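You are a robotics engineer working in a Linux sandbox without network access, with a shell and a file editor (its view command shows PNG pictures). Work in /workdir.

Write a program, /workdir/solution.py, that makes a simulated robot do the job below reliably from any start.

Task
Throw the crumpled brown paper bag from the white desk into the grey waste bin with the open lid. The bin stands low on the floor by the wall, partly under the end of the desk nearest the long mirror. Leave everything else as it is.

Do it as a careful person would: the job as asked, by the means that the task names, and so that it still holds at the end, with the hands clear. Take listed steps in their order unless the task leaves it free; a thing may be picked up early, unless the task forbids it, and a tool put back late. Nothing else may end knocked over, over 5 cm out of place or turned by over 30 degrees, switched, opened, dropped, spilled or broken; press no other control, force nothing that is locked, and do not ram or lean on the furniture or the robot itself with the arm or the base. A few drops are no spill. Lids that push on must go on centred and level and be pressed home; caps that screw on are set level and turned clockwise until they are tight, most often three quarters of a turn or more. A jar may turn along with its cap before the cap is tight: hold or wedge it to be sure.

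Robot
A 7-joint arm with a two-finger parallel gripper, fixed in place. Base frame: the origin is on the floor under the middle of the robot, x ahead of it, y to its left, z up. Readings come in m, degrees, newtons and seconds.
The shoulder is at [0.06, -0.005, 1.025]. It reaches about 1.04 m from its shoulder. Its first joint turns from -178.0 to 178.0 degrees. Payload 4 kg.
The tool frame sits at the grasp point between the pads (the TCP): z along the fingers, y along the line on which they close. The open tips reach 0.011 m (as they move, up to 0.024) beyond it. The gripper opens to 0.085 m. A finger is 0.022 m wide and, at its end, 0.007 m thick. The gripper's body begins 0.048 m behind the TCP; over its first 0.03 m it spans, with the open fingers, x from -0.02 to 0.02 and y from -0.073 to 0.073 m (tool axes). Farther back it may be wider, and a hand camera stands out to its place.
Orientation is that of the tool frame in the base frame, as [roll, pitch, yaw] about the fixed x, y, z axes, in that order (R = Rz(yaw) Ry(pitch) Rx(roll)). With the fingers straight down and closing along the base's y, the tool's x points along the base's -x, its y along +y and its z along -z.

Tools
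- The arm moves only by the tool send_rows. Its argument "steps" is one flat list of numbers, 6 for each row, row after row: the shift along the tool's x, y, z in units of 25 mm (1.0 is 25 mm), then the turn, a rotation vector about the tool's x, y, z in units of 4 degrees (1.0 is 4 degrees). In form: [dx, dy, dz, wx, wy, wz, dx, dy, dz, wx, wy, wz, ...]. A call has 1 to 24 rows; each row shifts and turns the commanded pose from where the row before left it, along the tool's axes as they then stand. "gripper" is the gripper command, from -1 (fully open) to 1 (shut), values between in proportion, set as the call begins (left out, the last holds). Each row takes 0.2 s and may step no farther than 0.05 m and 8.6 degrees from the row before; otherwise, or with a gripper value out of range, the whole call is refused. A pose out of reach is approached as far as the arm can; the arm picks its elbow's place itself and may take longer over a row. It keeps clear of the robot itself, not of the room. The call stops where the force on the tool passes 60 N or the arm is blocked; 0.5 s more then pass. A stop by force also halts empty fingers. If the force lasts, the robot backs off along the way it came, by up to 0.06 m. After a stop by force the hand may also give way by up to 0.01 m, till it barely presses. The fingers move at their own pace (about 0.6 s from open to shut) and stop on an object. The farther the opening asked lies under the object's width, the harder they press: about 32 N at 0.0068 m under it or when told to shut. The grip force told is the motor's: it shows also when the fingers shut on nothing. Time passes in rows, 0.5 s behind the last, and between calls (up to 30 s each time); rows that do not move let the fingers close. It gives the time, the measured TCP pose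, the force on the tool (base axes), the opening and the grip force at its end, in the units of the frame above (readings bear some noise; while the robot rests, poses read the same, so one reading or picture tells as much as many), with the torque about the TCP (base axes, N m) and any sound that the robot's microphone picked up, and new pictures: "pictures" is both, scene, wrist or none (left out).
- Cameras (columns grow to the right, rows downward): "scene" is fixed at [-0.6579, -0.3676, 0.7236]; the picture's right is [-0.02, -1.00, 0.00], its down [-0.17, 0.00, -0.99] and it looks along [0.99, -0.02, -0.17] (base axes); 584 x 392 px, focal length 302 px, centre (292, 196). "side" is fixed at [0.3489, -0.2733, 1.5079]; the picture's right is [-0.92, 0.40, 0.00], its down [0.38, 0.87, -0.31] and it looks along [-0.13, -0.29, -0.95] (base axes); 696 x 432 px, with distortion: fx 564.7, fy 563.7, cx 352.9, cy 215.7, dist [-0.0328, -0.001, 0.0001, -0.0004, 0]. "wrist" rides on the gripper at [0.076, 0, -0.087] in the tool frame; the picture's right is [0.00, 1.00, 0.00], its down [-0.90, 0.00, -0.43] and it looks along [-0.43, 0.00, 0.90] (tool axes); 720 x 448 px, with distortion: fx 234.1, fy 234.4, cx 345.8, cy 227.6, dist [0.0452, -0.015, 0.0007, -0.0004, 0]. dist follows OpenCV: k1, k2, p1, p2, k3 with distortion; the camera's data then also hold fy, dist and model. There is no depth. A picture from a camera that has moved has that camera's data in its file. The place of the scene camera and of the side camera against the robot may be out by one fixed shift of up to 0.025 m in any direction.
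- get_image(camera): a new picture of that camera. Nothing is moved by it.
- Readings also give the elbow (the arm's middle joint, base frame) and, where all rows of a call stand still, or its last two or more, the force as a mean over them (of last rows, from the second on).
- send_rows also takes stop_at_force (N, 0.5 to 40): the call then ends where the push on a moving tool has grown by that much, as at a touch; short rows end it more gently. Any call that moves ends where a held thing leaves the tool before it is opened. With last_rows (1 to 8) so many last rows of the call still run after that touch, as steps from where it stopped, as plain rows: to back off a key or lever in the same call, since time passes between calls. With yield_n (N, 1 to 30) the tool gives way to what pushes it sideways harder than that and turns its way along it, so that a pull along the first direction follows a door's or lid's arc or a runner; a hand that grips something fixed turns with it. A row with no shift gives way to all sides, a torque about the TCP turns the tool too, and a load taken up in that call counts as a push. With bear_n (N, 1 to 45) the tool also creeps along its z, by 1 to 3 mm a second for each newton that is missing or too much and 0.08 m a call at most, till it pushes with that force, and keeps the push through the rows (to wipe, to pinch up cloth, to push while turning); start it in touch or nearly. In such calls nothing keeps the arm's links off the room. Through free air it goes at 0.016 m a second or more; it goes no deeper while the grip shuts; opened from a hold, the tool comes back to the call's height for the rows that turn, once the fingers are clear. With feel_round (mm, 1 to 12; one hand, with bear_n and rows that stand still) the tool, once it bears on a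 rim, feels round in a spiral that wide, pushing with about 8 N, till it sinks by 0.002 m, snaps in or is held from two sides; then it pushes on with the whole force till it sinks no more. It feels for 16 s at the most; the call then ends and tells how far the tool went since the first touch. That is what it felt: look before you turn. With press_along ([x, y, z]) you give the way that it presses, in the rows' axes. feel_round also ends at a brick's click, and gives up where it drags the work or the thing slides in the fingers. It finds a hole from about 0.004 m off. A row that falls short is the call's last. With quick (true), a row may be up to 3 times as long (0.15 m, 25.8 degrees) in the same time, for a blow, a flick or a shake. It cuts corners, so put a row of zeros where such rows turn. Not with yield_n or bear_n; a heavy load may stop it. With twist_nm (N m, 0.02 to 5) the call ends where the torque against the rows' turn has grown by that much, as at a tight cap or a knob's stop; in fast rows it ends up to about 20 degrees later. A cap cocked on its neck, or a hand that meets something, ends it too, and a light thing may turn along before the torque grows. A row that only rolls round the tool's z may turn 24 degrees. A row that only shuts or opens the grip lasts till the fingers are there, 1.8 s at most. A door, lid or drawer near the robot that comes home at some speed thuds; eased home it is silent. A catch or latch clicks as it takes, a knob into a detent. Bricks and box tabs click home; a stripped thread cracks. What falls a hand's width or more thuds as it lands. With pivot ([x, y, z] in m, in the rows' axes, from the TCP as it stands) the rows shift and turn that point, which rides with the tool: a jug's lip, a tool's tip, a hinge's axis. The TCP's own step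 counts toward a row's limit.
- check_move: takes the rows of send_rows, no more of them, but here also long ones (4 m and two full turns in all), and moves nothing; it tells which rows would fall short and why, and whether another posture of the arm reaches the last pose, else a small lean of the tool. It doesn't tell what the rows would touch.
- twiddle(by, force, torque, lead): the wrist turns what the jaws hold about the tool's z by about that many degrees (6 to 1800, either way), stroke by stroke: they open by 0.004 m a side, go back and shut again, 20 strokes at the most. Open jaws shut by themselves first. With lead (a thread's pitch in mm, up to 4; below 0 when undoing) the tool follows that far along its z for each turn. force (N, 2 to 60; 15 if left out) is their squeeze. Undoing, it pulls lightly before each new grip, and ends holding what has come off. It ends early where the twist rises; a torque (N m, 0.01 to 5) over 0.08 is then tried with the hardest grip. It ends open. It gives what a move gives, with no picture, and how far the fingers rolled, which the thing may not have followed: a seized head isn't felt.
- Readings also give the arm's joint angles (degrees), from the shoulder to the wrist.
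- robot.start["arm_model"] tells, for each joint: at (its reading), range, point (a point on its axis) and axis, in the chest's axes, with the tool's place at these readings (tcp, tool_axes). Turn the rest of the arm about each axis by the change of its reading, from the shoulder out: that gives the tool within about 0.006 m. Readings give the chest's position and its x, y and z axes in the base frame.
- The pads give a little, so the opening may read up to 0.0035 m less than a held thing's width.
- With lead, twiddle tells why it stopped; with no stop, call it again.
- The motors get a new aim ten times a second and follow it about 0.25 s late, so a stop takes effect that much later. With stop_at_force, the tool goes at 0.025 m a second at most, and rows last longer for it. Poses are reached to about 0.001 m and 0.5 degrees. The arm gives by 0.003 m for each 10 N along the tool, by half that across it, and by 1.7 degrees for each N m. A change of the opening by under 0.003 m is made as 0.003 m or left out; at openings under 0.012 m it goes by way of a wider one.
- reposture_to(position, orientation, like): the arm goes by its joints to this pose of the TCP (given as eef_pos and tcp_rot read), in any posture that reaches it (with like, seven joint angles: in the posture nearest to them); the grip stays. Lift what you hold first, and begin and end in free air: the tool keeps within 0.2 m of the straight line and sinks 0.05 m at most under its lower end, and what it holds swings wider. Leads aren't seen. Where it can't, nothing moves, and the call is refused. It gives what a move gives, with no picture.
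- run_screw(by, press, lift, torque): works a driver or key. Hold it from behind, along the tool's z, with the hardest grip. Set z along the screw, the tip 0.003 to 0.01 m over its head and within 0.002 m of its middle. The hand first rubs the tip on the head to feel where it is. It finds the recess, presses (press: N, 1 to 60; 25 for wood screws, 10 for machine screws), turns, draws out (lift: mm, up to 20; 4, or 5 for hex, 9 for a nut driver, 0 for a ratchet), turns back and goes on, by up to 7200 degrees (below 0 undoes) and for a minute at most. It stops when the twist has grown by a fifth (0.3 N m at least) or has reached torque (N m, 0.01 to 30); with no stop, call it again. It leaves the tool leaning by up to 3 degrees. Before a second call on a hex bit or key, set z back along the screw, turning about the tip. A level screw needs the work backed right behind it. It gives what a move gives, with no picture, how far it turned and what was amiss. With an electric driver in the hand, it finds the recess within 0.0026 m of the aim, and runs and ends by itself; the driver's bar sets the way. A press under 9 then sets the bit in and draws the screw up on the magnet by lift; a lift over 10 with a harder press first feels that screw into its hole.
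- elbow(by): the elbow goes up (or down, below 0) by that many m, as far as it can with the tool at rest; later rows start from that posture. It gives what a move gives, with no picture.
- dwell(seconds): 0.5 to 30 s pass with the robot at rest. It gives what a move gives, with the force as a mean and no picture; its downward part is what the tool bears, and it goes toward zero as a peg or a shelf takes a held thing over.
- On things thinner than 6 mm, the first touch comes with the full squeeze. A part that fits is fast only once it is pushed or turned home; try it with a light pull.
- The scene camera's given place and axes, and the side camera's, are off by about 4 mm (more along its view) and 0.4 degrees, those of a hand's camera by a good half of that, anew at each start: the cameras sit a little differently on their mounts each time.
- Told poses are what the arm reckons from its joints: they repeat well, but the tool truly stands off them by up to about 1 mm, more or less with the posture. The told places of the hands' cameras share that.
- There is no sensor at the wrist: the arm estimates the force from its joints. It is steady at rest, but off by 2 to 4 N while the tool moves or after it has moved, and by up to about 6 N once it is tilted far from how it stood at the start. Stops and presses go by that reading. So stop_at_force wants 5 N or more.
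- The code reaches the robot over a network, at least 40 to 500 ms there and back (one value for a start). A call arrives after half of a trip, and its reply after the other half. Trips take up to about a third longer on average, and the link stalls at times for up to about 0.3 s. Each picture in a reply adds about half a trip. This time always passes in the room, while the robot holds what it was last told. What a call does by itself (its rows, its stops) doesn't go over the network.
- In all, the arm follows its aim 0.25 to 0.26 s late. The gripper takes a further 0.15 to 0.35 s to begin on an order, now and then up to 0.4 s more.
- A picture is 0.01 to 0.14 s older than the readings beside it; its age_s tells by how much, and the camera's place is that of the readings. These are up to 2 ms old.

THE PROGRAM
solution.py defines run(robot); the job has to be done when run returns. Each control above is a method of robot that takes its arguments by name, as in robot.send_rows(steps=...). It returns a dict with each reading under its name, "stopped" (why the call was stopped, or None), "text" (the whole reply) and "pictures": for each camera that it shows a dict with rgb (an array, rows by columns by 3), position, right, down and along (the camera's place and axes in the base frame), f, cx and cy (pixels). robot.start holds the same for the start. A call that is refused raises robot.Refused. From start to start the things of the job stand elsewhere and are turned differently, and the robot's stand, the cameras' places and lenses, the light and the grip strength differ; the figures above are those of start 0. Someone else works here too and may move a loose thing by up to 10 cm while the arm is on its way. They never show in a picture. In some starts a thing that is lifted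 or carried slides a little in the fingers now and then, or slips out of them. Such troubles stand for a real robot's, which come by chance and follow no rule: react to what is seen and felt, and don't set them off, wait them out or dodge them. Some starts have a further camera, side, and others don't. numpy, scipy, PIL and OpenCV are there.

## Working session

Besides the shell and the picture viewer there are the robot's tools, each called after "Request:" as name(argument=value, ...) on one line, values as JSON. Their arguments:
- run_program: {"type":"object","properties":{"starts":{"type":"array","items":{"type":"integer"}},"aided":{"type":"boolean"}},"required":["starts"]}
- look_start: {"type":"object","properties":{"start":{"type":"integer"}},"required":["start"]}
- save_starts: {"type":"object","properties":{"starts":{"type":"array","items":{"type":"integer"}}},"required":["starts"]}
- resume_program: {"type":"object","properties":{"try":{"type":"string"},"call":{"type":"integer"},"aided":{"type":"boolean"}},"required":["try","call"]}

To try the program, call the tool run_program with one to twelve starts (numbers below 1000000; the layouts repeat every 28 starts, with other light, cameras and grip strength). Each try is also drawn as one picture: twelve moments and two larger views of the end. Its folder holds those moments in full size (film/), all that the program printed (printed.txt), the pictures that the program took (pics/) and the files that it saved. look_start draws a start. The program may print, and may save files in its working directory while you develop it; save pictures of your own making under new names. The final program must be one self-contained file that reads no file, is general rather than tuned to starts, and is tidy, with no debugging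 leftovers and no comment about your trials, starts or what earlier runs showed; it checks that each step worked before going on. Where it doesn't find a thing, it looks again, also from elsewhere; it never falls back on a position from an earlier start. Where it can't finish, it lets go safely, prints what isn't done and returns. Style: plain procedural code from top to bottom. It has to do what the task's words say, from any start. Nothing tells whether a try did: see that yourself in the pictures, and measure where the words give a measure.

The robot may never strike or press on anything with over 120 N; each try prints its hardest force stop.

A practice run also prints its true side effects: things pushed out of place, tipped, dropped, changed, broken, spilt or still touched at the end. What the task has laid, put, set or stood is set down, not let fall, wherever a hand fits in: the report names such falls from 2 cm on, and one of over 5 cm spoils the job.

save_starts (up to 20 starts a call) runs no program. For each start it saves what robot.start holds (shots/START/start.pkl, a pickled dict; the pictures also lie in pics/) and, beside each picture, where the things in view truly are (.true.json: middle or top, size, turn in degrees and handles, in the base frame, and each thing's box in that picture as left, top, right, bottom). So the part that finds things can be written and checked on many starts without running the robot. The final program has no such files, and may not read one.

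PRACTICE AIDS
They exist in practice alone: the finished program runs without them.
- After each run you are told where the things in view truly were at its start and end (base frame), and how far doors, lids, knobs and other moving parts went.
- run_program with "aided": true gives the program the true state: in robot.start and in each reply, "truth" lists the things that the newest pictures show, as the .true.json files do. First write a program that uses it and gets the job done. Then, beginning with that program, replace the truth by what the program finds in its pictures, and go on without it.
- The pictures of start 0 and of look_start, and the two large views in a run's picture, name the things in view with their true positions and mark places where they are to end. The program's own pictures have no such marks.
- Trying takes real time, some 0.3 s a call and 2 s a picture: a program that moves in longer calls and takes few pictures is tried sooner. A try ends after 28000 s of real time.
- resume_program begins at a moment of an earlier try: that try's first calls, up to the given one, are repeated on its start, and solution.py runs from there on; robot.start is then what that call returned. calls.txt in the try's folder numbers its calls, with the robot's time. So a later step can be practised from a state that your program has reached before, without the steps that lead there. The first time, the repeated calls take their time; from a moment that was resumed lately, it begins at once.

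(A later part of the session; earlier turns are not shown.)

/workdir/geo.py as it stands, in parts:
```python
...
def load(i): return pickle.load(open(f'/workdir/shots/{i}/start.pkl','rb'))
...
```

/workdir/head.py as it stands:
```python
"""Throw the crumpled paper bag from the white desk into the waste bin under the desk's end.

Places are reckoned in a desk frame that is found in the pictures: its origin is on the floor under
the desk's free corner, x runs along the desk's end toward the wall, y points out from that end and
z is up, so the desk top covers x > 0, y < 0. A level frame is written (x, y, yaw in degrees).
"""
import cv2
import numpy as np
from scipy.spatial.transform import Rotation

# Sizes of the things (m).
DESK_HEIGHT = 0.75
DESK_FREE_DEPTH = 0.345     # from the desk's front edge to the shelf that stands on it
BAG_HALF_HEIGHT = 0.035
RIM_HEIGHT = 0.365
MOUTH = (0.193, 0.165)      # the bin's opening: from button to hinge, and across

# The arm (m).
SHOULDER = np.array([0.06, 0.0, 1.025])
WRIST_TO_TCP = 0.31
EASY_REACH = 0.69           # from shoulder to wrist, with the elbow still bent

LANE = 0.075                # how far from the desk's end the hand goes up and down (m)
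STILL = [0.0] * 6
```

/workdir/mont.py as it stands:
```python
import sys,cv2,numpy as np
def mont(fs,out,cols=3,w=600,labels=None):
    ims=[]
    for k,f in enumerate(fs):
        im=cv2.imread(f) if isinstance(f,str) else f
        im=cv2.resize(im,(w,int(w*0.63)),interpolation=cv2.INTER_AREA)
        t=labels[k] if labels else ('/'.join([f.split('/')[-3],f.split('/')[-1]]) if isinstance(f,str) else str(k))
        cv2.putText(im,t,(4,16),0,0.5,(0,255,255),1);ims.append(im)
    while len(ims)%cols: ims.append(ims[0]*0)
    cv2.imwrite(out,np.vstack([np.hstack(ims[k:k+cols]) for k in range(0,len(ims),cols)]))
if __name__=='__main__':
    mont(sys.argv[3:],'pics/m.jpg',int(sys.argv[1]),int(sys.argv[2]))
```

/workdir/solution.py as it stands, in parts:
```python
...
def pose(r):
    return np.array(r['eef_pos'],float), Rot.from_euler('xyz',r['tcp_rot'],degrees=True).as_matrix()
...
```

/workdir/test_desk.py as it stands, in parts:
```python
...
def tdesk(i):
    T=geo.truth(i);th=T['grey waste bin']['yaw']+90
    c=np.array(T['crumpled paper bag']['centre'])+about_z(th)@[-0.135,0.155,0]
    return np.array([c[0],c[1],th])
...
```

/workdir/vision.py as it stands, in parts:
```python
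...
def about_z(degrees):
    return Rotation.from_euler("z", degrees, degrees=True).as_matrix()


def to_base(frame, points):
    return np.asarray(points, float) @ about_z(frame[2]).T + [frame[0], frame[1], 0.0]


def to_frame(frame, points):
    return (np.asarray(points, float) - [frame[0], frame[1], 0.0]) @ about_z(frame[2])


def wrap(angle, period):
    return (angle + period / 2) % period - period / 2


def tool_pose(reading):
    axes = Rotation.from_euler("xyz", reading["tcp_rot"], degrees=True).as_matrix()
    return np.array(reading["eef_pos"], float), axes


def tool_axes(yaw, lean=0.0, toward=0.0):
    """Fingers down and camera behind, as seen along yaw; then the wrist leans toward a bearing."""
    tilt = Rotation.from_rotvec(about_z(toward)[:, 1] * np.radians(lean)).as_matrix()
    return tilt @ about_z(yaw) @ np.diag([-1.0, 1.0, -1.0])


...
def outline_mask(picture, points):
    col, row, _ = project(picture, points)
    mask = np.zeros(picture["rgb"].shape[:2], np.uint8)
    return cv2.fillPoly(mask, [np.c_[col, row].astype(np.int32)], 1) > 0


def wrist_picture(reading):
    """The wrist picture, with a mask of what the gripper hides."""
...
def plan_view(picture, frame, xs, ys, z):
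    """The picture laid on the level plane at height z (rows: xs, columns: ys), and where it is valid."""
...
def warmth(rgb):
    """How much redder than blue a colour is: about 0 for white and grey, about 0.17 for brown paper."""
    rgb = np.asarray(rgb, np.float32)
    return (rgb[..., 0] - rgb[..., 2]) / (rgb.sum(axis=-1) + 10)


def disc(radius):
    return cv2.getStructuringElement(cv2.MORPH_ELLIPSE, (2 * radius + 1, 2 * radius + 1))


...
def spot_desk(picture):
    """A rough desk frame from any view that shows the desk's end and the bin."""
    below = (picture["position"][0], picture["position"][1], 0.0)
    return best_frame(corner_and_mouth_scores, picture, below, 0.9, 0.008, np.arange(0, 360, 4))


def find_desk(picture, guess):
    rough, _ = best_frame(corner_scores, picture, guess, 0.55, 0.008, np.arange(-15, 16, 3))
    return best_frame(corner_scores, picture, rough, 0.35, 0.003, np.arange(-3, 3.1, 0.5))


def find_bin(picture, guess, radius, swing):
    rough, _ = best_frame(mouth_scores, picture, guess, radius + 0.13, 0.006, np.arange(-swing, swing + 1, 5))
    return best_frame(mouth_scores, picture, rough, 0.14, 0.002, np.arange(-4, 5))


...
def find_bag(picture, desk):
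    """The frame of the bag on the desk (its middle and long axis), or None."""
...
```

```bash
cd /workdir; cat >> vision.py <<'E'


def paper_in_hand(reading):
    """Mask of the wrist picture for the held bag, or None if there is no paper before the fingers."""
    picture = wrist_picture(reading)
    tcp, axes = tool_pose(reading)
    patch = [(0.012, -0.012, 0.0), (0.012, 0.012, 0.0), (0.04, 0.015, 0.0), (0.04, -0.015, 0.0)]
    palm = [(0.02, -0.03, -0.056), (0.02, 0.03, -0.056), (0.02, 0.03, -0.062), (0.02, -0.03, -0.062)]
    warm = warmth(cv2.GaussianBlur(picture["rgb"], (0, 0), 1.5))
    patch, palm = (outline_mask(picture, tcp + np.array(points) @ axes.T) for points in (patch, palm))
    paper, grey = np.median(warm[patch]), np.median(warm[palm])
    log("hand", paper, grey)
    if paper < grey + 0.06:
        return None
    return cv2.dilate((warm > (paper + grey) / 2).astype(np.uint8), disc(3)) > 0


def paper_in_bin(reading, mouth):
    """The area (m^2) of brown paper that shows on the bin's bottom through its opening."""
    picture = wrist_picture(reading)
    corners = np.array([(-1, -1), (-1, 1), (1, 1), (1, -1)]) * (np.array(MOUTH) / 2 - 0.015)
    opening = outline_mask(picture, to_base(mouth, np.c_[corners, np.full(4, RIM_HEIGHT)]))
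    picture["hidden"] |= ~opening
    cell = 0.004
    xs, ys = np.arange(-0.13, 0.13, cell), np.arange(-0.11, 0.11, cell)
    view, seen = plan_view(picture, mouth, xs, ys, 0.06)
    warm = warmth(cv2.GaussianBlur(view, (0, 0), 1.5))
    liner = np.percentile(warmth(cv2.GaussianBlur(picture["rgb"], (0, 0), 2))[~picture["hidden"]], 30)
    return float((seen & (warm > liner + 0.07)).sum() * cell ** 2)
E
cat > motion.py <<'E'


# ---------------------------------------------------------------- moving

def move(robot, reading, poses, look=False, step=0.035, **options):
    """Go in straight lines through the poses (place, axes). With look, the reading has a wrist picture."""
    place, axes = tool_pose(reading)
    rows = []
    for next_place, next_axes in poses:
        shift = next_place - place
        turn = Rotation.from_matrix(axes.T @ next_axes).as_rotvec()
        count = max(1, int(np.ceil(max(np.linalg.norm(shift) / step, np.degrees(np.linalg.norm(turn)) / 6))))
        for k in range(count):
            now = axes @ Rotation.from_rotvec(turn * k / count).as_matrix()
            rows.append([*(now.T @ shift / count / 0.025), *(np.degrees(turn) / count / 4)])
        place, axes = next_place, next_axes
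    if look:
        rows.append(STILL)
    while rows:
        batch, rows = rows[:24], rows[24:]
        if look and not rows:
            options["pictures"] = "wrist"
        reading = robot.send_rows(steps=[float(value) for row in batch for value in row], **options)
        show(reading)
        if reading["stopped"]:
            break
    if look and "wrist" not in reading.get("pictures", {}):
        reading = {**reading, "pictures": robot.get_image(camera="wrist")["pictures"]}
    return reading


def arrived(reading, pose, tolerance=0.012):
    return np.linalg.norm(tool_pose(reading)[0] - pose[0]) < tolerance


def set_grip(robot, command):
    reading = robot.send_rows(steps=STILL, gripper=command, pictures="wrist")
    show(reading)
    return reading


def holding(reading):
    return 0.004 < reading["opening"] < 0.06 and reading["gripper_force"] > 5


def desk_pose(desk, place, lean=0.0, toward=90.0, yaw=0.0):
    return to_base(desk, place), tool_axes(desk[2] + yaw, lean, desk[2] + toward)


def bin_pose(desk, mouth, place):
    """A pose at the bin: the wrist leans out from under the desk and away from the lid and the wall."""
    return to_base(mouth, place), tool_axes(mouth[2], 30.0, desk[2] + 122.0)


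def lane_pose(desk, mouth, z):
    """A pose over the part of the bin that is clear of the desk."""
    x, y, _ = to_frame(desk, to_base(mouth, [-0.025, 0.0, 0.0]))
    return to_base(desk, [x, max(y, LANE), z]), bin_pose(desk, mouth, [0, 0, 0])[1]


def way_up(reading, desk):
    """Poses that bring the hand out from under the desk, or up from its top, into free air."""
    place, axes = tool_pose(reading)
    x, y, z = to_frame(desk, place)
    if z > DESK_HEIGHT:
        return [(to_base(desk, [x, y, max(z, DESK_HEIGHT + 0.13)]), axes)]
    stops = [(x, y, max(z, RIM_HEIGHT + 0.1)), (x - 0.03, max(y, LANE + 0.02), max(z, RIM_HEIGHT + 0.24)),
             (x - 0.06, max(y, LANE + 0.02), DESK_HEIGHT + 0.1)]
    return [(to_base(desk, stop), axes) for stop in stops]


# ---------------------------------------------------------------- the steps of the job

def locate_desk(robot):
    """Find the desk's end, go to a lookout beside it and measure it there. Returns (reading, desk)."""
    reading = robot.start
    place, axes = tool_pose(reading)
    inward = np.append((SHOULDER - place)[:2], 0.0)
    drawn_in = place + 0.05 * inward / np.linalg.norm(inward) + [0.0, 0.0, 0.05]
    glances = [None] + [Rotation.from_euler("xyz", turn, degrees=True).as_matrix()
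                        for turn in ((0, 0, 0), (-20, 0, 0), (0, -20, 0), (20, 0, 0), (0, 15, 0))]
    for glance in glances:
        if glance is not None:
            reading = move(robot, reading, [(drawn_in, glance @ axes)], look=True)
        pictures = [wrist_picture(reading)]
        if "side" in reading["pictures"] and USE_SIDE:
            pictures.append(reading["pictures"]["side"])
        desk, score = max((spot_desk(picture) for picture in pictures), key=lambda found: found[1])
        log("spot", desk, score)
        if score < 0.85:
            continue
        reading = move(robot, reading, [desk_pose(desk, [0.07, 0.1, 1.0], lean=10)], look=True)
        desk, score = find_desk(wrist_picture(reading), desk)
        log("desk", desk, score)
        if score > 0.5:
            return reading, desk
    return reading, None


def locate_bin(robot, reading, desk):
    """Find the bin's opening with the empty hand, from ever lower beside the desk. Returns (reading, mouth)."""
    guess = (*to_base(desk, [0.15, 0.03, 0.0])[:2], desk[2])
    for place in (None, [0.1, 0.13, 0.85], [0.03, 0.15, 0.7]):
        if place is not None:
            reading = move(robot, reading, [desk_pose(desk, place, lean=15, toward=122)], look=True)
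        mouth, score = find_bin(wrist_picture(reading), guess, 0.25, 35)
        log("bin", mouth, score)
        if score > 0.45:
            return reading, mouth
    return reading, None


def locate_bag(robot, reading, desk):
    """Find the bag on the desk, if need be from several places over it. Returns (reading, bag)."""
    bag = find_bag(wrist_picture(reading), desk) if "wrist" in reading.get("pictures", {}) else None
    for place in ([0.12, -0.02, 1.0], [0.18, -0.12, 0.96]):
        if bag is None:
            poses = way_up(reading, desk) + [desk_pose(desk, place, lean=20, toward=115)]
            reading = move(robot, reading, poses, look=True)
            bag = find_bag(wrist_picture(reading), desk)
    log("bag", bag)
    return reading, bag


def grasp_pose(bag, back=0.0):
    """Jaws across the bag's waist, leaning just enough to be within easy reach; back draws the hand away."""
    middle = np.array([bag[0], bag[1], DESK_HEIGHT + BAG_HALF_HEIGHT - 0.003])
    toward = np.degrees(np.arctan2(SHOULDER[1] - bag[1], SHOULDER[0] - bag[0]))
    for lean in np.arange(0, 45):
        axes = tool_axes(bag[2], lean, toward)
        if np.linalg.norm(middle - WRIST_TO_TCP * axes[:, 2] - SHOULDER) < EASY_REACH:
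            break
    middle[2] += max(0.0, 0.05 * np.sin(np.radians(lean)) - 0.015)
    return middle - back * axes[:, 2], axes


def pick_bag(robot, reading, desk, bag):
    """Close in on the bag until it is seen right under the jaws, pinch it and lift it. Returns (reading, held)."""
    reading = move(robot, reading, way_up(reading, desk) + [grasp_pose(bag, 0.14)], look=True, gripper=-1)
    for attempt in range(5):
        seen = find_bag(wrist_picture(reading), desk)
        log("bag", seen)
        if seen is None:
            return reading, False
        shifted = np.hypot(seen[0] - bag[0], seen[1] - bag[1])
        bag = (seen[0], seen[1], bag[2] + wrap(seen[2] - bag[2], 180))
        if attempt > 0 and shifted < 0.012:
            break
        reading = move(robot, reading, [grasp_pose(bag, 0.09)], look=True)
    else:
        return reading, False
    reading = move(robot, reading, [grasp_pose(bag, 0.06)])
    reading = move(robot, reading, [grasp_pose(bag)], step=0.005, stop_at_force=20)
    if not arrived(reading, grasp_pose(bag), 0.025):
        return reading, False
    reading = set_grip(robot, 1)
    if not holding(reading):
        return reading, False
    reading = move(robot, reading, [grasp_pose(bag, 0.07)], look=True, step=0.02)
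    return reading, holding(reading) and paper_in_hand(reading) is not None


def sight_bin(reading, mouth, radius, swing):
    """The bin's opening as it shows past the held bag, and its score."""
    picture = wrist_picture(reading)
    paper = paper_in_hand(reading)
    if paper is not None:
        picture["hidden"] |= paper
    return find_bin(picture, mouth, radius, swing)


def carry_to_bin(robot, reading, desk, mouth):
    """Bring the bag down into the bin's opening. Returns (reading, mouth, whether it is there)."""
    for along, out, lean in ((0.0, 0.02, 42), (-0.06, 0.05, 48), (0.04, 0.05, 48)):
        x = np.clip(to_frame(desk, [mouth[0], mouth[1], 0.0])[0], 0.06, 0.15) + along
        reading = move(robot, reading, [desk_pose(desk, [x, out, DESK_HEIGHT + 0.1], lean, 100)], look=True)
        if not holding(reading):
            return reading, mouth, False
        seen, score = sight_bin(reading, mouth, 0.13, 25)
        log("bin", seen, score)
        if score > 0.35:
            mouth = seen
            break
    else:
        return reading, mouth, False
    poses = [lane_pose(desk, mouth, DESK_HEIGHT + 0.07), lane_pose(desk, mouth, DESK_HEIGHT - 0.07),
             bin_pose(desk, mouth, [-0.02, 0.015, RIM_HEIGHT + 0.12])]
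    reading = move(robot, reading, poses, look=True)
    if not holding(reading) or not arrived(reading, poses[-1]):
        return reading, mouth, False
    seen, score = sight_bin(reading, mouth, 0.05, 10)
    log("bin", seen, score)
    goal = bin_pose(desk, mouth, [-0.005, 0.005, RIM_HEIGHT + 0.04])
    reading = move(robot, reading, [goal], step=0.01, stop_at_force=12, look=True)
    return reading, mouth, holding(reading) and arrived(reading, goal, 0.03)


def run(robot):
    reading, desk = locate_desk(robot)
    reading, mouth = locate_bin(robot, reading, desk)
    for attempt in range(4):
        reading, bag = locate_bag(robot, reading, desk)
        if bag is None:
            break
        reading, held = pick_bag(robot, reading, desk, bag)
        log("held", held)
        if held:
            reading, mouth, there = carry_to_bin(robot, reading, desk, mouth)
            log("there", there)
            if there:
                reading = set_grip(robot, -1)
                log("inbin", paper_in_bin(reading, mouth))
                reading = move(robot, reading, [bin_pose(desk, mouth, [-0.02, 0.0, RIM_HEIGHT + 0.12])], look=True)
                log("inbin", paper_in_bin(reading, mouth), find_bin(wrist_picture(reading), mouth, 0.05, 10))
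                break
        reading = set_grip(robot, -1)
        reading = move(robot, reading, way_up(reading, desk), look=True)
    move(robot, reading, way_up(reading, desk))
E
cat > debug.py <<'E'


USE_SIDE = False
import pickle as _pk
_LOG = []
def log(*a):
    print(*[np.round(x, 3).tolist() if isinstance(x, (tuple, float, np.floating)) and np.ndim(x[0] if isinstance(x, tuple) else x) == 0 else x for x in a])
def show(r):
    print('  t', r['clock'], r['eef_pos'], 'F', r['contact_force'], 'op', r['opening'], r['gripper_force'], 'q', r['joint angles'], r['stopped'] or '', [l for l in r['text'].split('\n') if 'reach' in l or 'sound' in l or 'hear' in l] or '')
    _LOG.append(r)
    _pk.dump(_LOG, open('log.pkl', 'wb'))
E
cat head.py vision.py motion.py debug.py > solution.py
```

```text
(no output)
```

Request:
run_program(starts=[2,8,11,13], aided=true)

```text
start 2: the program ran to its end; ended at 40 s after 38 calls; force stops 0; side effects: none; picture: runs/006_start2/film.png
truly, at the start (base frame, m): crumpled paper bag middle [0.398, -0.659, 0.783]; grey waste bin top [0.401, -0.501, 0.009], turned -90.0 degrees
truly, at the end (base frame, m): crumpled paper bag middle [0.398, -0.659, 0.783]; grey waste bin top [0.401, -0.501, 0.009], turned -90.0 degrees; orange pencil middle [0.652, -0.553, 0.995], turned -90.0 degrees; black ballpoint pen middle [0.647, -0.57, 0.968], turned -90.0 degrees; blue ballpoint pen middle [0.648, -0.584, 0.974], turned -90.0 degrees; yellow highlighter middle [0.671, -0.557, 0.979], turned -90.0 degrees; green game counter middle [0.612, -0.628, 0.95], turned -128.0 degrees; pen cup middle [0.67, -0.573, 0.954], turned -90.0 degrees; pink game counter middle [0.622, -0.629, 0.938], turned -82.0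 degrees; yellow game counter middle [0.634, -0.623, 0.946], turned -82.0 degrees; black ballpoint pen middle [0.664, -0.597, 0.979], turned -90.0 degrees; pink game counter middle [0.629, -0.627, 0.924], turned -83.0 degrees; yellow game counter middle [0.617, -0.64, 0.93], turned -88.0 degrees; red game counter middle [0.62, -0.636, 0.914], turned -89.0 degrees; purple game counter middle [0.617, -0.647, 0.943], turned -77.0 degrees; green game counter middle [0.64, -0.626, 0.934], turned -83.0 degrees
003] F [-0.2, 1.7, 2.9] op 0.0852 0.1 q [-175.5, -44.3, -86.6, 96.7, -46.8, 76.5, -85.0]  
  t 30.5 [0.3579, -0.3396, 1.0003] F [-0.2, 1.8, 2.9] op 0.0852 0.1 q [-175.5, -44.3, -86.6, 96.7, -46.8, 76.5, -85.0]  
bag [0.389, -0.663, -4.028]
  t 31.6 [0.3579, -0.3396, 1.0003] F [-0.2, 1.8, 2.9] op 0.0852 0.1 q [-175.5, -44.3, -86.6, 96.7, -46.8, 76.5, -85.0]  ['out of reach, approached as far as the arm can: row 2 (row 2: joint 1 at its end (1 is at the shoulder); short by 0.035 m and 1.0 degrees)']
bag [0.388, -0.663, -1.971]
  t 32.6 [0.3579, -0.3396, 1.0003] F [-0.2, 1.7, 3.0] op 0.0852 0.1 q [-175.5, -44.3, -86.6, 96.7, -46.8, 76.5, -85.0]  ['out of reach, approached as far as the arm can: row 1 (row 1: joint 1 at its end (1 is at the shoulder); short by 0.034 m and 1.0 degrees)']
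bag [0.389, -0.663, -4.141]
  t 33.5 [0.3595, -0.3406, 1.0006] F [-0.2, 1.3, 2.3] op 0.0852 0.1 q [-175.2, -44.1, -86.5, 97.1, -47.2, 75.7, -84.5]  ['out of reach, approached as far as the arm can: row 1 (row 1: joint 1 at its end (1 is at the shoulder); short by 0.031 m and 1.0 degrees)']
  t 34.4 [0.3603, -0.3415, 1.0003] F [1.3, 1.9, 1.5] op 0.0852 0.0 q [-175.4, -44.7, -86.1, 96.9, -47.8, 76.3, -84.1]  ['out of reach, approached as far as the arm can: row 1 (row 1: joint 1 at its end (1 is at the shoulder); short by 0.004 m and 0.0 degrees)']
  t 35.2 [0.3612, -0.3428, 1.0004] F [1.4, 1.2, 1.1] op 0.0852 0.0 q [-175.7, -44.8, -86.2, 96.6, -47.9, 76.3, -84.1]  ['out of reach, approached as far as the arm can: row 1 (row 1: joint 1 at its end (1 is at the shoulder); short by 0.004 m and 0.0 degrees)']
  t 36.1 [0.362, -0.3438, 1.0003] F [0.6, 0.9, 1.3] op 0.0852 0.0 q [-175.4, -44.8, -86.2, 96.8, -48.0, 75.8, -83.7]  ['out of reach, approached as far as the arm can: row 1 (row 1: joint 1 at its end (1 is at the shoulder); short by 0.004 m and 0.0 degrees)']
  t 37.0 [0.364, -0.3451, 1.0004] F [2.2, 1.6, 2.2] op 0.0852 0.1 q [-175.6, -44.7, -86.4, 96.8, -48.4, 75.6, -83.6]  ['out of reach, approached as far as the arm can: row 1 (row 1: joint 1 at its end (1 is at the shoulder); short by 0.004 m and 0.0 degrees)']
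held False
  t 37.9 [0.3639, -0.3451, 1.0003] F [2.1, 1.6, 2.1] op 0.0852 0.1 q [-175.5, -44.7, -86.3, 96.8, -48.4, 75.6, -83.6]  
  t 39.0 [0.364, -0.345, 1.0004] F [2.1, 1.5, 2.2] op 0.0852 0.0 q [-175.5, -44.7, -86.3, 96.8, -48.4, 75.6, -83.6]  
  t 40.0 [0.3639, -0.3451, 1.0004] F [2.2, 1.6, 2.2] op 0.0852 0.0 q [-175.5, -44.7, -86.3, 96.8, -48.4, 75.6, -83.6]

start 8: the program ran to its end; ended at 34 s after 13 calls; force stops 0; side effects: none; picture: runs/006_start8/film.png
truly, at the start (base frame, m): crumpled paper bag middle [0.783, -0.078, 0.783]; grey waste bin top [0.678, 0.041, 0.009], turned -45.0 degrees; green game counter middle [0.913, 0.095, 0.95], turned -83.0 degrees
truly, at the end (base frame, m): crumpled paper bag middle [0.666, 0.053, 0.039]; grey waste bin top [0.678, 0.041, 0.009], turned -45.0 degrees; green game counter middle [0.913, 0.095, 0.95], turned -83.0 degrees; red game counter middle [0.924, 0.095, 0.914], turned -44.0 degrees; black ballpoint pen middle [0.895, 0.161, 0.968], turned -45.0 degrees; pink game counter middle [0.92, 0.101, 0.938], turned -37.0 degrees; yellow game counter middle [0.924, 0.09, 0.93], turned -43.0 degrees; pink game counter middle [0.924, 0.107, 0.924], turned -38.0 degrees; orange game counter middle [0.928, 0.109, 0.907], turned -45.0 degrees; orange pencil middle [0.887, 0.176, 0.995], turned -45.0 degrees; yellow game counter middle [0.925, 0.114, 0.946], turned -37.0 degrees; blue ballpoint pen middle [0.907, 0.152, 0.974], turned -45.0 degrees; black ballpoint pen middle [0.936, 0.105, 0.788], turned -46.0 degrees; green game counter middle [0.931, 0.117, 0.934], turned -38.0 degrees; pen cup middle [0.914, 0.175, 0.954], turned -45.0 degrees; clear plastic cup middle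 [0.936, 0.1, 0.95], turned -45.0 degrees
truly, parts that move: bin lid turns from 0 (shut) to 92 (open) degrees: 92 at the start, 92 to 92 on the way, 92 at the end; bin button slides from 0 (shut) to 5 (open) mm: -0 at the start, -0 to -0 on the way, -0 at the end
spot [0.585, -0.064, 44.0] 1.227
  t 4.7 [0.5657, 0.057, 1.0002] F [-0.6, 0.0, -0.3] op 0.0853 0.0 q [33.2, 27.5, 34.3, 83.8, -8.3, 66.6, -135.8]  
desk [0.581, -0.071, 45.5] 0.958
bin [0.674, 0.034, 45.5] 0.618
bag [0.783, -0.083, 39.162]
  t 7.7 [0.763, -0.0821, 0.9211] F [-0.1, 0.2, -0.6] op 0.0853 0.1 q [1.5, 57.3, 27.8, 40.0, -24.7, 78.2, -124.7]  
bag [0.785, -0.08, 47.014]
  t 9.0 [0.7736, -0.0785, 0.8713] F [-0.3, -0.6, 0.5] op 0.0853 0.0 q [1.2, 61.3, 26.0, 40.1, -24.2, 74.3, -117.6]  
bag [0.788, -0.077, 48.291]
  t 9.9 [0.7783, -0.0766, 0.8409] F [-0.4, -0.2, -0.7] op 0.0853 0.1 q [1.9, 62.3, 25.3, 43.8, -24.3, 68.5, -115.1]  
  t 13.0 [0.789, -0.0781, 0.7859] F [0.0, 0.4, 5.4] op 0.0857 0.4 q [1.4, 67.4, 24.7, 42.8, -25.4, 64.2, -115.4]  
  t 15.3 [0.79, -0.078, 0.7909] F [-1.2, 0.8, 9.9] op 0.0304 20.7 q [1.5, 66.9, 24.7, 43.0, -25.3, 64.1, -115.3]  
  t 17.6 [0.776, -0.0765, 0.8427] F [-0.1, 0.5, -0.7] op 0.0176 28.3 q [1.8, 62.2, 25.2, 43.7, -24.2, 69.1, -115.6]  
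hand 0.15700000524520874 0.06300000101327896
held True
  t 19.7 [0.6653, 0.0422, 0.8504] F [0.8, -0.4, -1.1] op 0.0164 27.4 q [52.4, 52.6, 53.1, 103.9, -24.7, 12.5, -134.4]  
hand 0.13699999451637268 0.0729999989271164
bin [0.675, 0.033, 47.5] 0.616
  t 23.4 [0.6511, 0.0281, 0.4844] F [0.5, 0.3, 0.6] op 0.016 26.7 q [11.2, 84.5, 4.8, 91.2, -17.8, -24.5, -126.4]  
hand 0.14499999582767487 0.08299999684095383
bin [0.675, 0.039, 44.5] 0.259
  t 27.5 [0.6672, 0.0326, 0.4055] F [0.8, 0.4, -0.4] op 0.016 26.9 q [12.3, 95.5, 6.2, 77.1, -19.8, -20.9, -126.6]  
there True
  t 29.1 [0.6675, 0.0326, 0.4058] F [0.9, 0.7, -0.2] op 0.0853 0.1 q [12.3, 95.4, 6.2, 77.1, -19.8, -20.9, -126.6]  
inbin 0.008
  t 30.5 [0.6625, 0.0179, 0.4845] F [1.0, -0.6, 0.1] op 0.0853 0.1 q [10.1, 84.5, 5.4, 89.1, -16.2, -21.9, -126.8]  
inbin 0.009 ((np.float64(0.6792737479014934), np.float64(0.037175576324727067), np.float64(44.5)), 0.5569684059230942)
  t 34.1 [0.5565, 0.0401, 0.8508] F [1.4, -0.2, -0.6] op 0.0853 0.0 q [30.5, 29.9, 25.3, 123.1, -26.3, 1.9, -117.6]

start 11: the program ran to its end; ended at 39 s after 13 calls; force stops 0; side effects: none; picture: runs/006_start11/film.png
truly, at the start (base frame, m): crumpled paper bag middle [0.298, -0.659, 0.783]; grey waste bin top [0.406, -0.501, 0.009], turned -90.0 degrees; orange pencil middle [0.552, -0.553, 0.995], turned -90.0 degrees; black ballpoint pen middle [0.547, -0.57, 0.968], turned -90.0 degrees; yellow highlighter middle [0.57, -0.557, 0.979], turned -90.0 degrees
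truly, at the end (base frame, m): crumpled paper bag middle [0.425, -0.542, 0.05]; grey waste bin top [0.406, -0.501, 0.009], turned -90.0 degrees; black ballpoint pen middle [0.547, -0.57, 0.968], turned -90.0 degrees; green game counter middle [0.512, -0.628, 0.95], turned -128.0 degrees; orange pencil middle [0.552, -0.553, 0.995], turned -90.0 degrees; red game counter middle [0.52, -0.636, 0.914], turned -89.0 degrees; pink game counter middle [0.529, -0.627, 0.924], turned -83.0 degrees; orange game counter middle [0.533, -0.629, 0.907], turned -90.0 degrees; pink game counter middle [0.522, -0.629, 0.938], turned -82.0 degrees; blue ballpoint pen middle [0.548, -0.584, 0.974], turned -90.0 degrees; yellow game counter middle [0.517, -0.64, 0.93], turned -88.0 degrees; pen cup middle [0.57, -0.573, 0.954], turned -90.0 degrees; yellow game counter middle [0.534, -0.623, 0.946], turned -82.0 degrees; yellow highlighter middle [0.57, -0.557, 0.979], turned -90.0 degrees; black ballpoint pen middle [0.536, -0.638, 0.788], turned -91.0 degrees; green game counter middle [0.54, -0.626, 0.934], turned -83.0 degrees
truly, parts that move: bin lid turns from 0 (shut) to 92 (open) degrees: 92 at the start, 92 to 92 on the way, 92 at the end; bin button slides from 0 (shut) to 5 (open) mm: -0 at the start, -0 to -0 on the way, -0 at the end
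spot [0.167, -0.506, 0.0] 1.128
  t 4.6 [0.2367, -0.406, 1.0004] F [0.3, 0.1, 0.9] op 0.0851 0.0 q [-38.3, 15.6, 32.4, 100.0, -5.6, 57.4, -108.4]  
desk [0.168, -0.508, 0.0] 0.957
bin [0.406, -0.504, 0.0] 0.61
bag [0.292, -0.658, -5.047]
  t 8.0 [0.2904, -0.6508, 0.9221] F [-1.2, -0.8, -0.5] op 0.0851 0.1 q [-64.0, 59.5, 26.4, 33.8, -23.1, 86.7, -106.8]  
bag [0.3, -0.66, 2.191]
  t 9.4 [0.2978, -0.6563, 0.8712] F [-0.5, -0.1, -0.3] op 0.0851 0.0 q [-63.3, 62.4, 25.0, 36.9, -22.5, 80.7, -99.4]  
bag [0.302, -0.659, 3.753]
  t 10.6 [0.3006, -0.6553, 0.842] F [0.1, 1.3, -0.5] op 0.0851 0.1 q [-62.8, 63.6, 24.6, 39.7, -22.7, 76.9, -98.0]  
  t 13.8 [0.3025, -0.6596, 0.7868] F [-0.6, -1.1, 5.9] op 0.0855 0.9 q [-62.6, 67.0, 23.9, 42.5, -23.5, 70.2, -96.7]  
  t 18.4 [0.3034, -0.661, 0.7923] F [-0.2, -0.5, 11.8] op 0.0135 40.2 q [-62.6, 66.7, 24.0, 42.2, -23.5, 70.5, -96.7]  
  t 20.1 [0.2992, -0.6533, 0.8419] F [-0.1, 0.6, -0.9] op 0.0129 35.5 q [-62.9, 63.9, 24.7, 39.0, -22.5, 77.9, -97.7]  
hand 0.16500000655651093 0.07100000232458115
held True
  t 22.9 [0.3186, -0.4874, 0.8502] F [1.2, -0.8, 1.9] op 0.0125 35.2 q [-37.2, 35.7, 20.4, 123.2, -28.6, -16.5, -99.9]  
hand 0.14300000667572021 0.09300000220537186
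bin [0.406, -0.506, 0.0] 0.688
  t 26.8 [0.3857, -0.4921, 0.4848] F [0.1, 1.3, 0.7] op 0.0125 33.8 q [-61.5, 84.9, -7.6, 92.5, -11.2, -27.9, -105.9]  
hand 0.16599999368190765 0.09200000017881393
bin [0.408, -0.502, 3.0] 0.258
  t 31.0 [0.4003, -0.5008, 0.405] F [-0.9, 0.6, 0.6] op 0.0125 34.1 q [-60.2, 95.9, -7.5, 78.7, -11.9, -25.2, -104.9]  
there True
  t 33.0 [0.4002, -0.5008, 0.405] F [-1.1, 0.6, 0.9] op 0.0851 0.1 q [-60.3, 95.9, -7.5, 78.7, -11.9, -25.2, -104.9]  
inbin 0.014
  t 34.6 [0.3864, -0.5061, 0.4856] F [-0.8, 1.6, -0.1] op 0.0851 0.1 q [-62.4, 84.9, -7.7, 90.3, -11.3, -25.7, -104.8]  
inbin 0.014 ((np.float64(0.40576979899340754), np.float64(-0.5017987816540358), np.float64(2.0)), 0.5557300503833673)
  t 38.4 [0.3244, -0.4112, 0.8496] F [-0.1, 0.1, 0.0] op 0.0851 0.1 q [-58.8, 27.4, -2.2, 126.2, -21.6, -4.0, -101.0]

start 13: the program ran to its end; ended at 38 s after 13 calls; force stops 0; side effects: none; picture: runs/006_start13/film.png
truly, at the start (base frame, m): crumpled paper bag middle [0.398, -0.659, 0.783]; grey waste bin top [0.509, -0.501, 0.009], turned -90.0 degrees
truly, at the end (base frame, m): crumpled paper bag middle [0.533, -0.551, 0.051]; grey waste bin top [0.509, -0.501, 0.009], turned -90.0 degrees; black ballpoint pen middle [0.647, -0.57, 0.968], turned -90.0 degrees; orange pencil middle [0.652, -0.553, 0.995], turned -90.0 degrees; blue ballpoint pen middle [0.648, -0.584, 0.974], turned -90.0 degrees; pen cup middle [0.67, -0.573, 0.954], turned -90.0 degrees; yellow highlighter middle [0.67, -0.557, 0.979], turned -90.0 degrees; green game counter middle [0.64, -0.626, 0.934], turned -83.0 degrees; clear plastic cup middle [0.633, -0.642, 0.95], turned -90.0 degrees; black ballpoint pen middle [0.664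, -0.597, 0.979], turned -90.0 degrees; white ballpoint pen middle [0.682, -0.595, 0.978], turned -90.0 degrees; blue pencil tray middle [0.672, -0.657, 0.778], turned -89.0 degrees; brown pencil middle [0.684, -0.655, 0.791], turned -87.0 degrees; blue card case middle [0.644, -0.695, 0.905], turned -90.0 degrees; blue card case middle [0.646, -0.695, 0.916], turned -88.0 degrees; dark red pencil tin middle [0.694, -0.655, 0.771], turned -89.0 degrees
truly, parts that move: lower pink drawer slides from 0 (shut) to 90 (open) mm: 0 at the start, 0 to 0 on the way, 0 at the end; upper pink drawer slides from 0 (shut) to 90 (open) mm: 0 at the start, 0 to 0 on the way, 0 at the end; bin lid turns from 0 (shut) to 92 (open) degrees: 92 at the start, 92 to 92 on the way, 92 at the end; bin button slides from 0 (shut) to 5 (open) mm: -0 at the start, -0 to -0 on the way, -0 at the end
spot [0.257, -0.503, 0.0] 0.947
  t 5.1 [0.3284, -0.4029, 0.9997] F [-1.5, 1.2, 0.5] op 0.0852 0.1 q [-58.2, 21.0, -7.8, 90.4, 10.2, 61.4, -133.1]  
desk [0.263, -0.508, 0.0] 0.972
bin [0.505, -0.502, 0.0] 0.643
bag [0.384, -0.648, 6.917]
  t 8.4 [0.3752, -0.6338, 0.9217] F [-1.6, 1.1, 1.4] op 0.0852 0.1 q [-65.7, 58.1, -7.4, 35.8, 6.5, 79.3, -111.7]  
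bag [0.397, -0.66, 2.655]
  t 9.8 [0.3905, -0.6449, 0.8708] F [-1.9, 0.8, 0.0] op 0.0852 0.0 q [-65.4, 60.0, -8.2, 41.6, 7.9, 68.8, -117.6]  
bag [0.403, -0.661, 2.103]
  t 10.9 [0.3976, -0.6516, 0.8432] F [-1.4, 0.3, 1.5] op 0.0852 0.1 q [-65.3, 61.9, -7.8, 42.9, 7.3, 64.4, -118.1]  
  t 14.2 [0.4037, -0.6616, 0.7857] F [-1.6, 1.2, 6.5] op 0.0856 0.9 q [-64.6, 67.2, -6.5, 41.6, 7.1, 60.1, -118.1]  
  t 18.1 [0.4035, -0.6635, 0.7897] F [-1.9, 0.5, 10.4] op 0.0244 24.3 q [-64.4, 67.1, -6.1, 41.1, 6.8, 60.5, -118.2]  
  t 19.9 [0.3963, -0.6465, 0.8406] F [-1.4, 0.3, 0.6] op 0.0176 26.0 q [-64.5, 61.8, -5.9, 43.1, 5.8, 65.1, -117.8]  
hand 0.19499999284744263 0.12399999797344208
held True
  t 22.4 [0.4123, -0.4884, 0.8501] F [-0.9, -0.6, -1.6] op 0.0168 23.2 q [-15.1, 44.7, 40.7, 111.4, 19.1, -2.5, -161.3]  
hand 0.18299999833106995 0.14900000393390656
bin [0.507, -0.506, -1.0] 0.677
  t 26.6 [0.4863, -0.4907, 0.4845] F [-2.0, 1.8, -0.4] op 0.0164 22.5 q [-39.0, 86.0, 11.9, 80.4, 5.9, -14.8, -149.9]  
hand 0.19599999487400055 0.14100000262260437
bin [0.507, -0.498, 0.0] 0.231
  t 30.9 [0.5027, -0.5015, 0.4053] F [-1.6, 1.0, 0.5] op 0.0164 22.6 q [-39.1, 97.7, 12.2, 64.6, 2.1, -10.3, -148.8]  
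there True
  t 32.7 [0.5026, -0.5013, 0.4051] F [-1.5, 0.5, 0.7] op 0.0852 0.1 q [-39.5, 97.5, 11.7, 64.3, 2.5, -9.7, -148.6]  
inbin 0.016
  t 34.4 [0.486, -0.5052, 0.4844] F [-2.3, 0.3, 0.0] op 0.0852 0.1 q [-41.0, 86.3, 10.8, 78.1, 6.5, -13.3, -148.8]  
inbin 0.015 ((np.float64(0.5070399238611886), np.float64(-0.5039650951871228), np.float64(1.0)), 0.5777462647957698)
  t 38.2 [0.4258, -0.4123, 0.8503] F [-0.8, 1.4, -0.7] op 0.0852 0.1 q [-37.0, 32.4, 11.1, 114.5, 7.0, 4.1, -143.1]
```

```bash
cd /workdir; ls runs/006_start13 runs/006_start13/pics | tr '\n' ' '; python3 mont.py 4 470 $(for s in 8 11 13; do ls runs/006_start$s/pics/*_wrist.png | tail -n 5 | sed -n '1p;2p;4p;5p'; done)
```

```text
runs/006_start13: calls.txt film film.png log.pkl pics printed.txt solution.py  runs/006_start13/pics: 000_scene.json 000_scene.png 000_side.json 000_side.png 000_wrist.json 000_wrist.png 001_wrist.json 001_wrist.png 003_wrist.json 003_wrist.png 004_wrist.json 004_wrist.png 008_wrist.json 008_wrist.png 010_wrist.json 010_wrist.png 011_wrist.json 011_wrist.png 012_wrist.json 012_wrist.png 014_wrist.json 014_wrist.png 015_wrist.json 015_wrist.png 017_wrist.json 017_wrist.png 
```

View /workdir/pics/m.jpg

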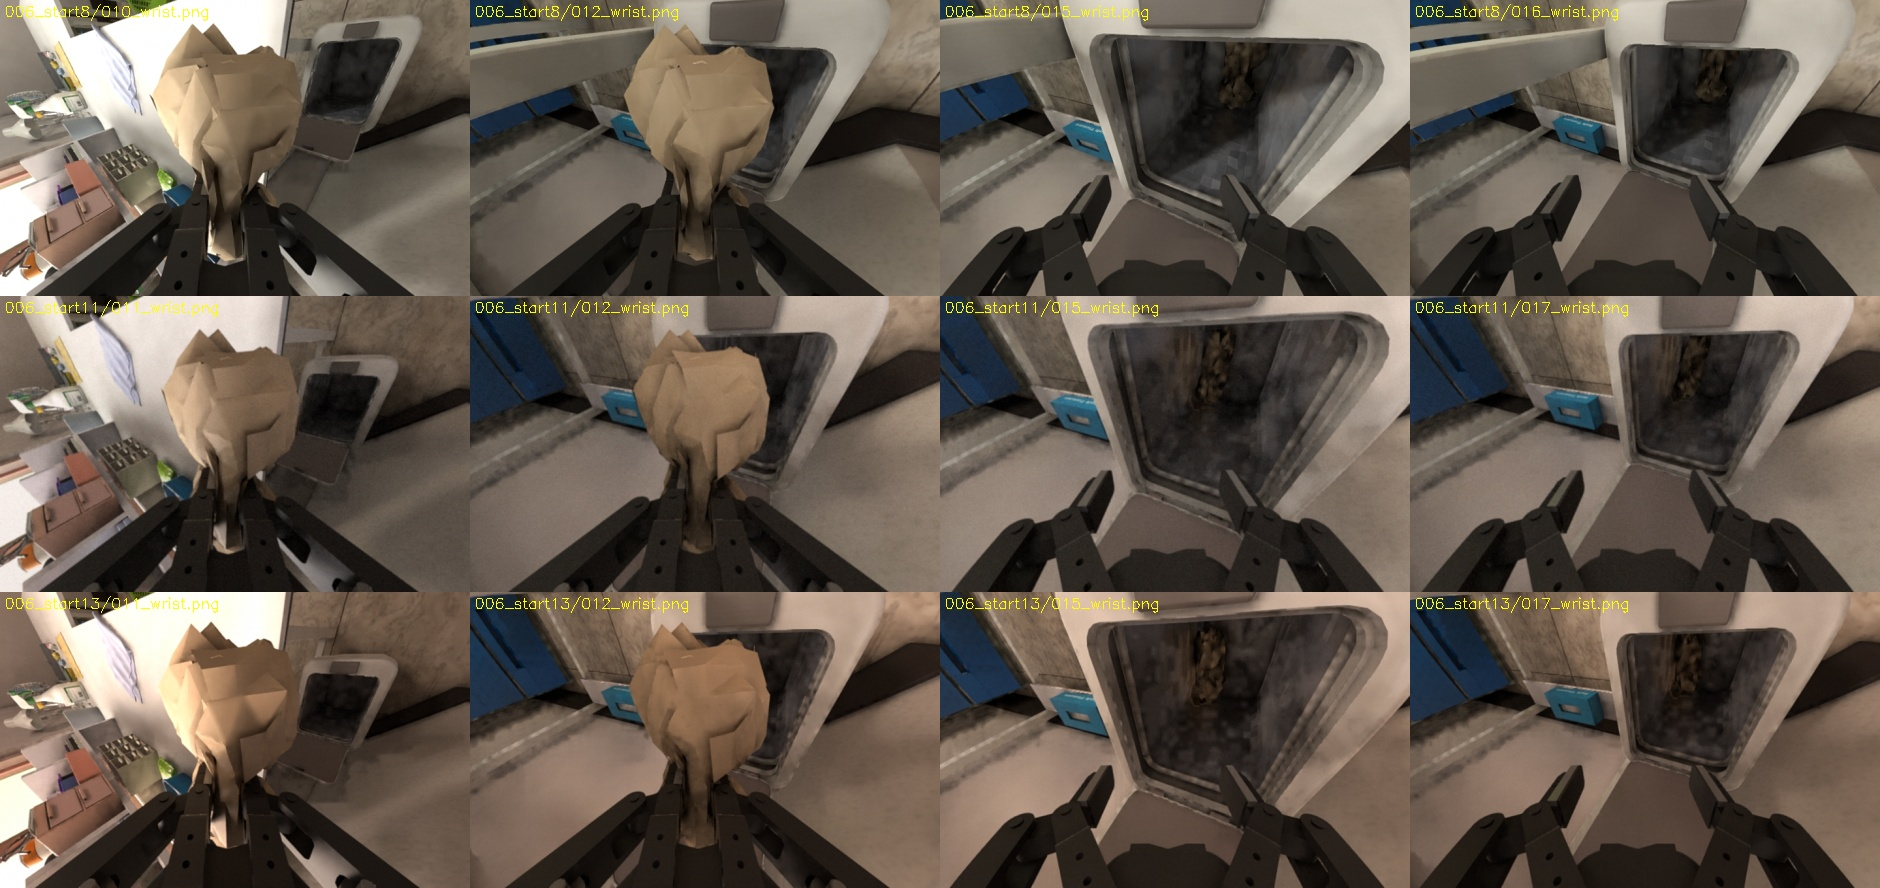

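```bash
cd /workdir; cat > kin.py <<'E'
import numpy as np,geo
from scipy.spatial.transform import Rotation as Rot
M=geo.load(0)['arm_model']
def fk(q,M=M):
    P=np.array(M['point']+[M['tcp']],float);A=np.array(M['axis'],float);T=np.array(M['tool_axes'],float).T
    for j in range(7):
        R=Rot.from_rotvec(A[j]/np.linalg.norm(A[j])*np.radians(q[j]-M['at'][j])).as_matrix()
        P[j+1:]=(P[j+1:]-P[j])@R.T+P[j];A[j+1:]=A[j+1:]@R.T;T=R@T
    return P+[0,0,1.025],T
def ik(p,R,like):
    from scipy.optimize import least_squares
    def f(q):
        P,T=fk(q);return np.r_[(P[-1]-p)*1000,Rot.from_matrix(T.T@R).as_rotvec()*300,(q-like)*0.01]
    return least_squares(f,np.array(like,float)).x
def seg(p,a,b):
    t=np.clip((p-a)@(b-a)/((b-a)@(b-a)),0,1);return np.linalg.norm(p-a-t*(b-a))
def wall(p):
    a,b,c=np.array([.227,2]),np.array([.227,.295]),np.array([.5,.022])
    return min(seg(p[:2],a,b),seg(p[:2],b,c))
def box(p,lo,hi): return np.linalg.norm(np.maximum(0,np.maximum(np.array(lo)-p,p-np.array(hi))))
def clear(q,desk):
    P,T=fk(q);c,s=np.cos(np.radians(desk[2])),np.sin(np.radians(desk[2]))
    D=lambda p:(p-[desk[0],desk[1],0])@np.array([[c,-s,0],[s,c,0],[0,0,1]])
    balls=[('upper',P[1]+(P[3]-P[1])*t,.055) for t in (.3,.5,.7,.85)]+[('elbow',P[3],.08)]
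    balls+=[('fore',P[3]+(P[5]-P[3])*t,.05) for t in (.2,.4,.6,.8)]+[('wrist',P[5],.06)]
    balls+=[('hand',P[5]+(P[7]-P[5])*t,.045) for t in (.2,.4,.55,.7)]+[('cam',P[7]+T@[.07,0,-.1],.035),('cam',P[7]+T@[.06,0,-.16],.04),('box',P[7]+T@[-.055,0,-.13],.03)]
    balls+=[('fing',P[7]+T@[0,y,-.055],.02) for y in (-.058,.058)]+[('tip',P[7]+T@[0,y,0],.013) for y in (-.045,.045)]
    w=min((wall(D(p))-r,n) for n,p,r in balls)
    d=min((min(box(D(p),[0,-1,.73],[.55,0,.75]),box(D(p),[.345,-.8,.75],[.55,-.01,1.09]))-r,n) for n,p,r in balls if n!='tip')
    return w,d
E
cat > test_rep.py <<'E'
exec(open('test_desk.py').read().split("if __name__")[0])
import kin
for i in sorted(int(x) for x in os.listdir('shots')):
    s=geo.load(i);t=tdesk(i);q0=np.array(s['joint angles'])
    L=to_base(t,[0.07,0.1,1.0]);az=np.degrees(np.arctan2(L[1],L[0]-.06))
    p=SHOULDER*[1,1,0]+about_z(az)@[0.34,0,1.0];R=tool_axes(t[2])
    q1=kin.ik(p,R,np.array([az,10,0,105,0,65,wrap(t[2]-az-180,360)]))
    cs=[kin.clear(q0+(q1-q0)*a,t) for a in np.linspace(0,1,21)]
    Ps=np.array([kin.fk(q0+(q1-q0)*a)[0][-1] for a in np.linspace(0,1,21)])
    dev=max(kin.seg(x,Ps[0],Ps[-1]) for x in Ps)
    print(i,'fkerr %.4f'%np.linalg.norm(Ps[0]-s['eef_pos']),q0[:3],'start %.3f %s'%cs[0][0],'wall %.3f %s'%min(c[0] for c in cs),'desk %.3f %s'%min(c[1] for c in cs),'dev %.3f sink %.3f'%(dev,min(Ps[0,2],Ps[-1,2])-Ps[:,2].min()))
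E
python3 test_rep.py
```

```text
0 fkerr 0.0006 [ 0.7  5.3 27.2] start 0.002 box wall 0.002 box desk 0.316 box dev 0.017 sink 0.000
1 fkerr 0.0005 [-89.   22.    0.2] start 0.353 elbow wall 0.168 box desk 0.307 fing dev 0.023 sink 0.000
2 fkerr 0.0005 [-135.9  -39.2  -73.4] start 0.041 box wall 0.041 box desk 0.327 fing dev 0.096 sink 0.000
3 fkerr 0.0004 [41.  12.2 72. ] start 0.044 box wall 0.044 box desk 0.326 fing dev 0.018 sink 0.002
4 fkerr 0.0004 [-90.4  32.6   0.3] start 0.357 elbow wall 0.168 box desk 0.275 fing dev 0.034 sink 0.000
5 fkerr 0.0004 [-62.2  15.9  -0.6] start 0.167 box wall 0.154 box desk 0.269 box dev 0.001 sink 0.000
6 fkerr 0.0003 [-88.7  25.2   0.5] start 0.301 elbow wall 0.154 box desk 0.263 fing dev 0.019 sink 0.000
7 fkerr 0.0003 [-59.8  19.5   0.3] start 0.165 box wall 0.153 box desk 0.235 box dev 0.002 sink 0.000
8 fkerr 0.0004 [20.  25.2 44.5] start 0.305 elbow wall 0.216 box desk 0.285 fing dev 0.009 sink 0.004
9 fkerr 0.0002 [-26.5  20.1  16.1] start 0.004 box wall 0.004 box desk 0.247 fing dev 0.009 sink 0.000
10 fkerr 0.0001 [-96.3  18.7   0.3] start 0.270 elbow wall 0.145 box desk 0.301 box dev 0.018 sink 0.000
11 fkerr 0.0007 [-16.7   5.9  21.4] start -0.019 box wall -0.019 box desk 0.285 box dev 0.012 sink 0.000
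12 fkerr 0.0003 [-38.1  22.9   7.1] start 0.068 box wall 0.068 box desk 0.224 box dev 0.010 sink 0.000
13 fkerr 0.0003 [-102.3   24.2    0.5] start 0.391 upper wall 0.168 box desk 0.308 fing dev 0.041 sink 0.000
14 fkerr 0.0002 [-91.6  24.   19.6] start 0.311 elbow wall 0.154 box desk 0.308 fing dev 0.037 sink 0.000
15 fkerr 0.0005 [-99.1  22.5   0.2] start 0.331 elbow wall 0.154 box desk 0.309 fing dev 0.030 sink 0.000
16 fkerr 0.0006 [-91.7  26.5   0.5] start 0.362 elbow wall 0.170 box desk 0.270 fing dev 0.032 sink 0.000
17 fkerr 0.0006 [-89.2  17.2   2.4] start 0.254 elbow wall 0.145 box desk 0.300 fing dev 0.012 sink 0.000
18 fkerr 0.0007 [-68.7  33.9   8.2] start 0.220 elbow wall 0.154 box desk 0.223 fing dev 0.015 sink 0.000
19 fkerr 0.0003 [-91.5  24.7   2.1] start 0.360 elbow wall 0.168 box desk 0.290 fing dev 0.028 sink 0.000
20 fkerr 0.0004 [-49.8  18.9   1.5] start 0.060 box wall 0.060 box desk 0.191 box dev 0.008 sink 0.000
21 fkerr 0.0005 [-67.1  18.9   2.9] start 0.265 box wall 0.168 box desk 0.305 fing dev 0.007 sink 0.000
22 fkerr 0.0007 [-63.7  26.3  -0.1] start 0.199 fore wall 0.154 box desk 0.216 box dev 0.006 sink 0.000
23 fkerr 0.0006 [-16.5   3.2  19.4] start 0.027 box wall 0.027 box desk 0.318 box dev 0.010 sink 0.000
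24 fkerr 0.0003 [55.5 25.8 93.8] start 0.035 box wall 0.035 box desk 0.297 fing dev 0.035 sink 0.024
25 fkerr 0.0006 [ 0.2 19.9 37.3] start -0.026 box wall -0.026 box desk 0.298 fing dev 0.014 sink 0.001
26 fkerr 0.0009 [-96.5  28.3  19.2] start 0.329 elbow wall 0.154 box desk 0.301 fing dev 0.046 sink 0.000
27 fkerr 0.0005 [-7.7 11.3 27.2] start -0.027 box wall -0.027 box desk 0.283 box dev 0.019 sink 0.000
28 fkerr 0.0003 [-50.1  16.    1.2] start 0.094 box wall 0.094 box desk 0.241 box dev 0.005 sink 0.000
29 fkerr 0.0004 [-130.2  -31.4  -79.3] start 0.038 box wall 0.038 box desk 0.327 fing dev 0.080 sink 0.000
30 fkerr 0.0004 [-57.3  32.1   3.1] start 0.211 box wall 0.167 box desk 0.216 box dev 0.010 sink 0.000
31 fkerr 0.0001 [-72.5  22.4   4. ] start 0.307 elbow wall 0.168 box desk 0.262 fing dev 0.011 sink 0.000
32 fkerr 0.0004 [-49.   24.8   1.1] start 0.123 box wall 0.123 box desk 0.239 box dev 0.006 sink 0.000
36 fkerr 0.0006 [-42.6  45.2 -86.3] start 0.207 fing wall 0.157 cam desk 0.264 fing dev 0.045 sink 0.040
38 fkerr 0.0003 [-57.1  22.3   0.5] start 0.115 box wall 0.115 box desk 0.169 box dev 0.007 sink 0.000
41 fkerr 0.0007 [-97.1  26.4   1.6] start 0.379 elbow wall 0.168 box desk 0.305 fing dev 0.038 sink 0.000
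44 fkerr 0.0002 [-86.5  24.5   0.6] start 0.345 elbow wall 0.170 box desk 0.272 fing dev 0.024 sink 0.000
52 fkerr 0.0001 [-98.1  23.5   0.3] start 0.379 elbow wall 0.170 box desk 0.296 fing dev 0.040 sink 0.000
54 fkerr 0.0007 [-57.2  21.2   0.4] start 0.150 box wall 0.150 box desk 0.216 box dev 0.003 sink 0.000
55 fkerr 0.0004 [-67.7  22.6  -0.3] start 0.177 fore wall 0.145 box desk 0.208 box dev 0.003 sink 0.000
58 fkerr 0.0002 [ 1.6 22.3 39. ] start -0.028 box wall -0.028 box desk 0.300 fing dev 0.013 sink 0.000
60 fkerr 0.0005 [-50.1  17.8   0.2] start 0.124 box wall 0.124 box desk 0.268 box dev 0.003 sink 0.000
64 fkerr 0.0006 [ 25.7  27.2 -14.5] start 0.023 box wall 0.023 box desk 0.292 cam dev 0.021 sink 0.000
69 fkerr 0.0009 [-77.   23.3   5.9] start 0.318 elbow wall 0.168 box desk 0.313 fing dev 0.018 sink 0.000
80 fkerr 0.0005 [-8.9 21.9 29.6] start 0.010 box wall 0.010 box desk 0.237 fing dev 0.010 sink 0.000
92 fkerr 0.0004 [-42.1  29.5   4.5] start 0.470 elbow wall 0.216 box desk 0.300 fing dev 0.054 sink 0.000
1000 fkerr 0.0006 [-57.6  30.9   1.6] start 0.124 fore wall 0.124 fore desk 0.119 box dev 0.011 sink 0.000
1001 fkerr 0.0003 [-36.6  21.1   8.3] start 0.066 box wall 0.066 box desk 0.241 box dev 0.008 sink 0.000
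```

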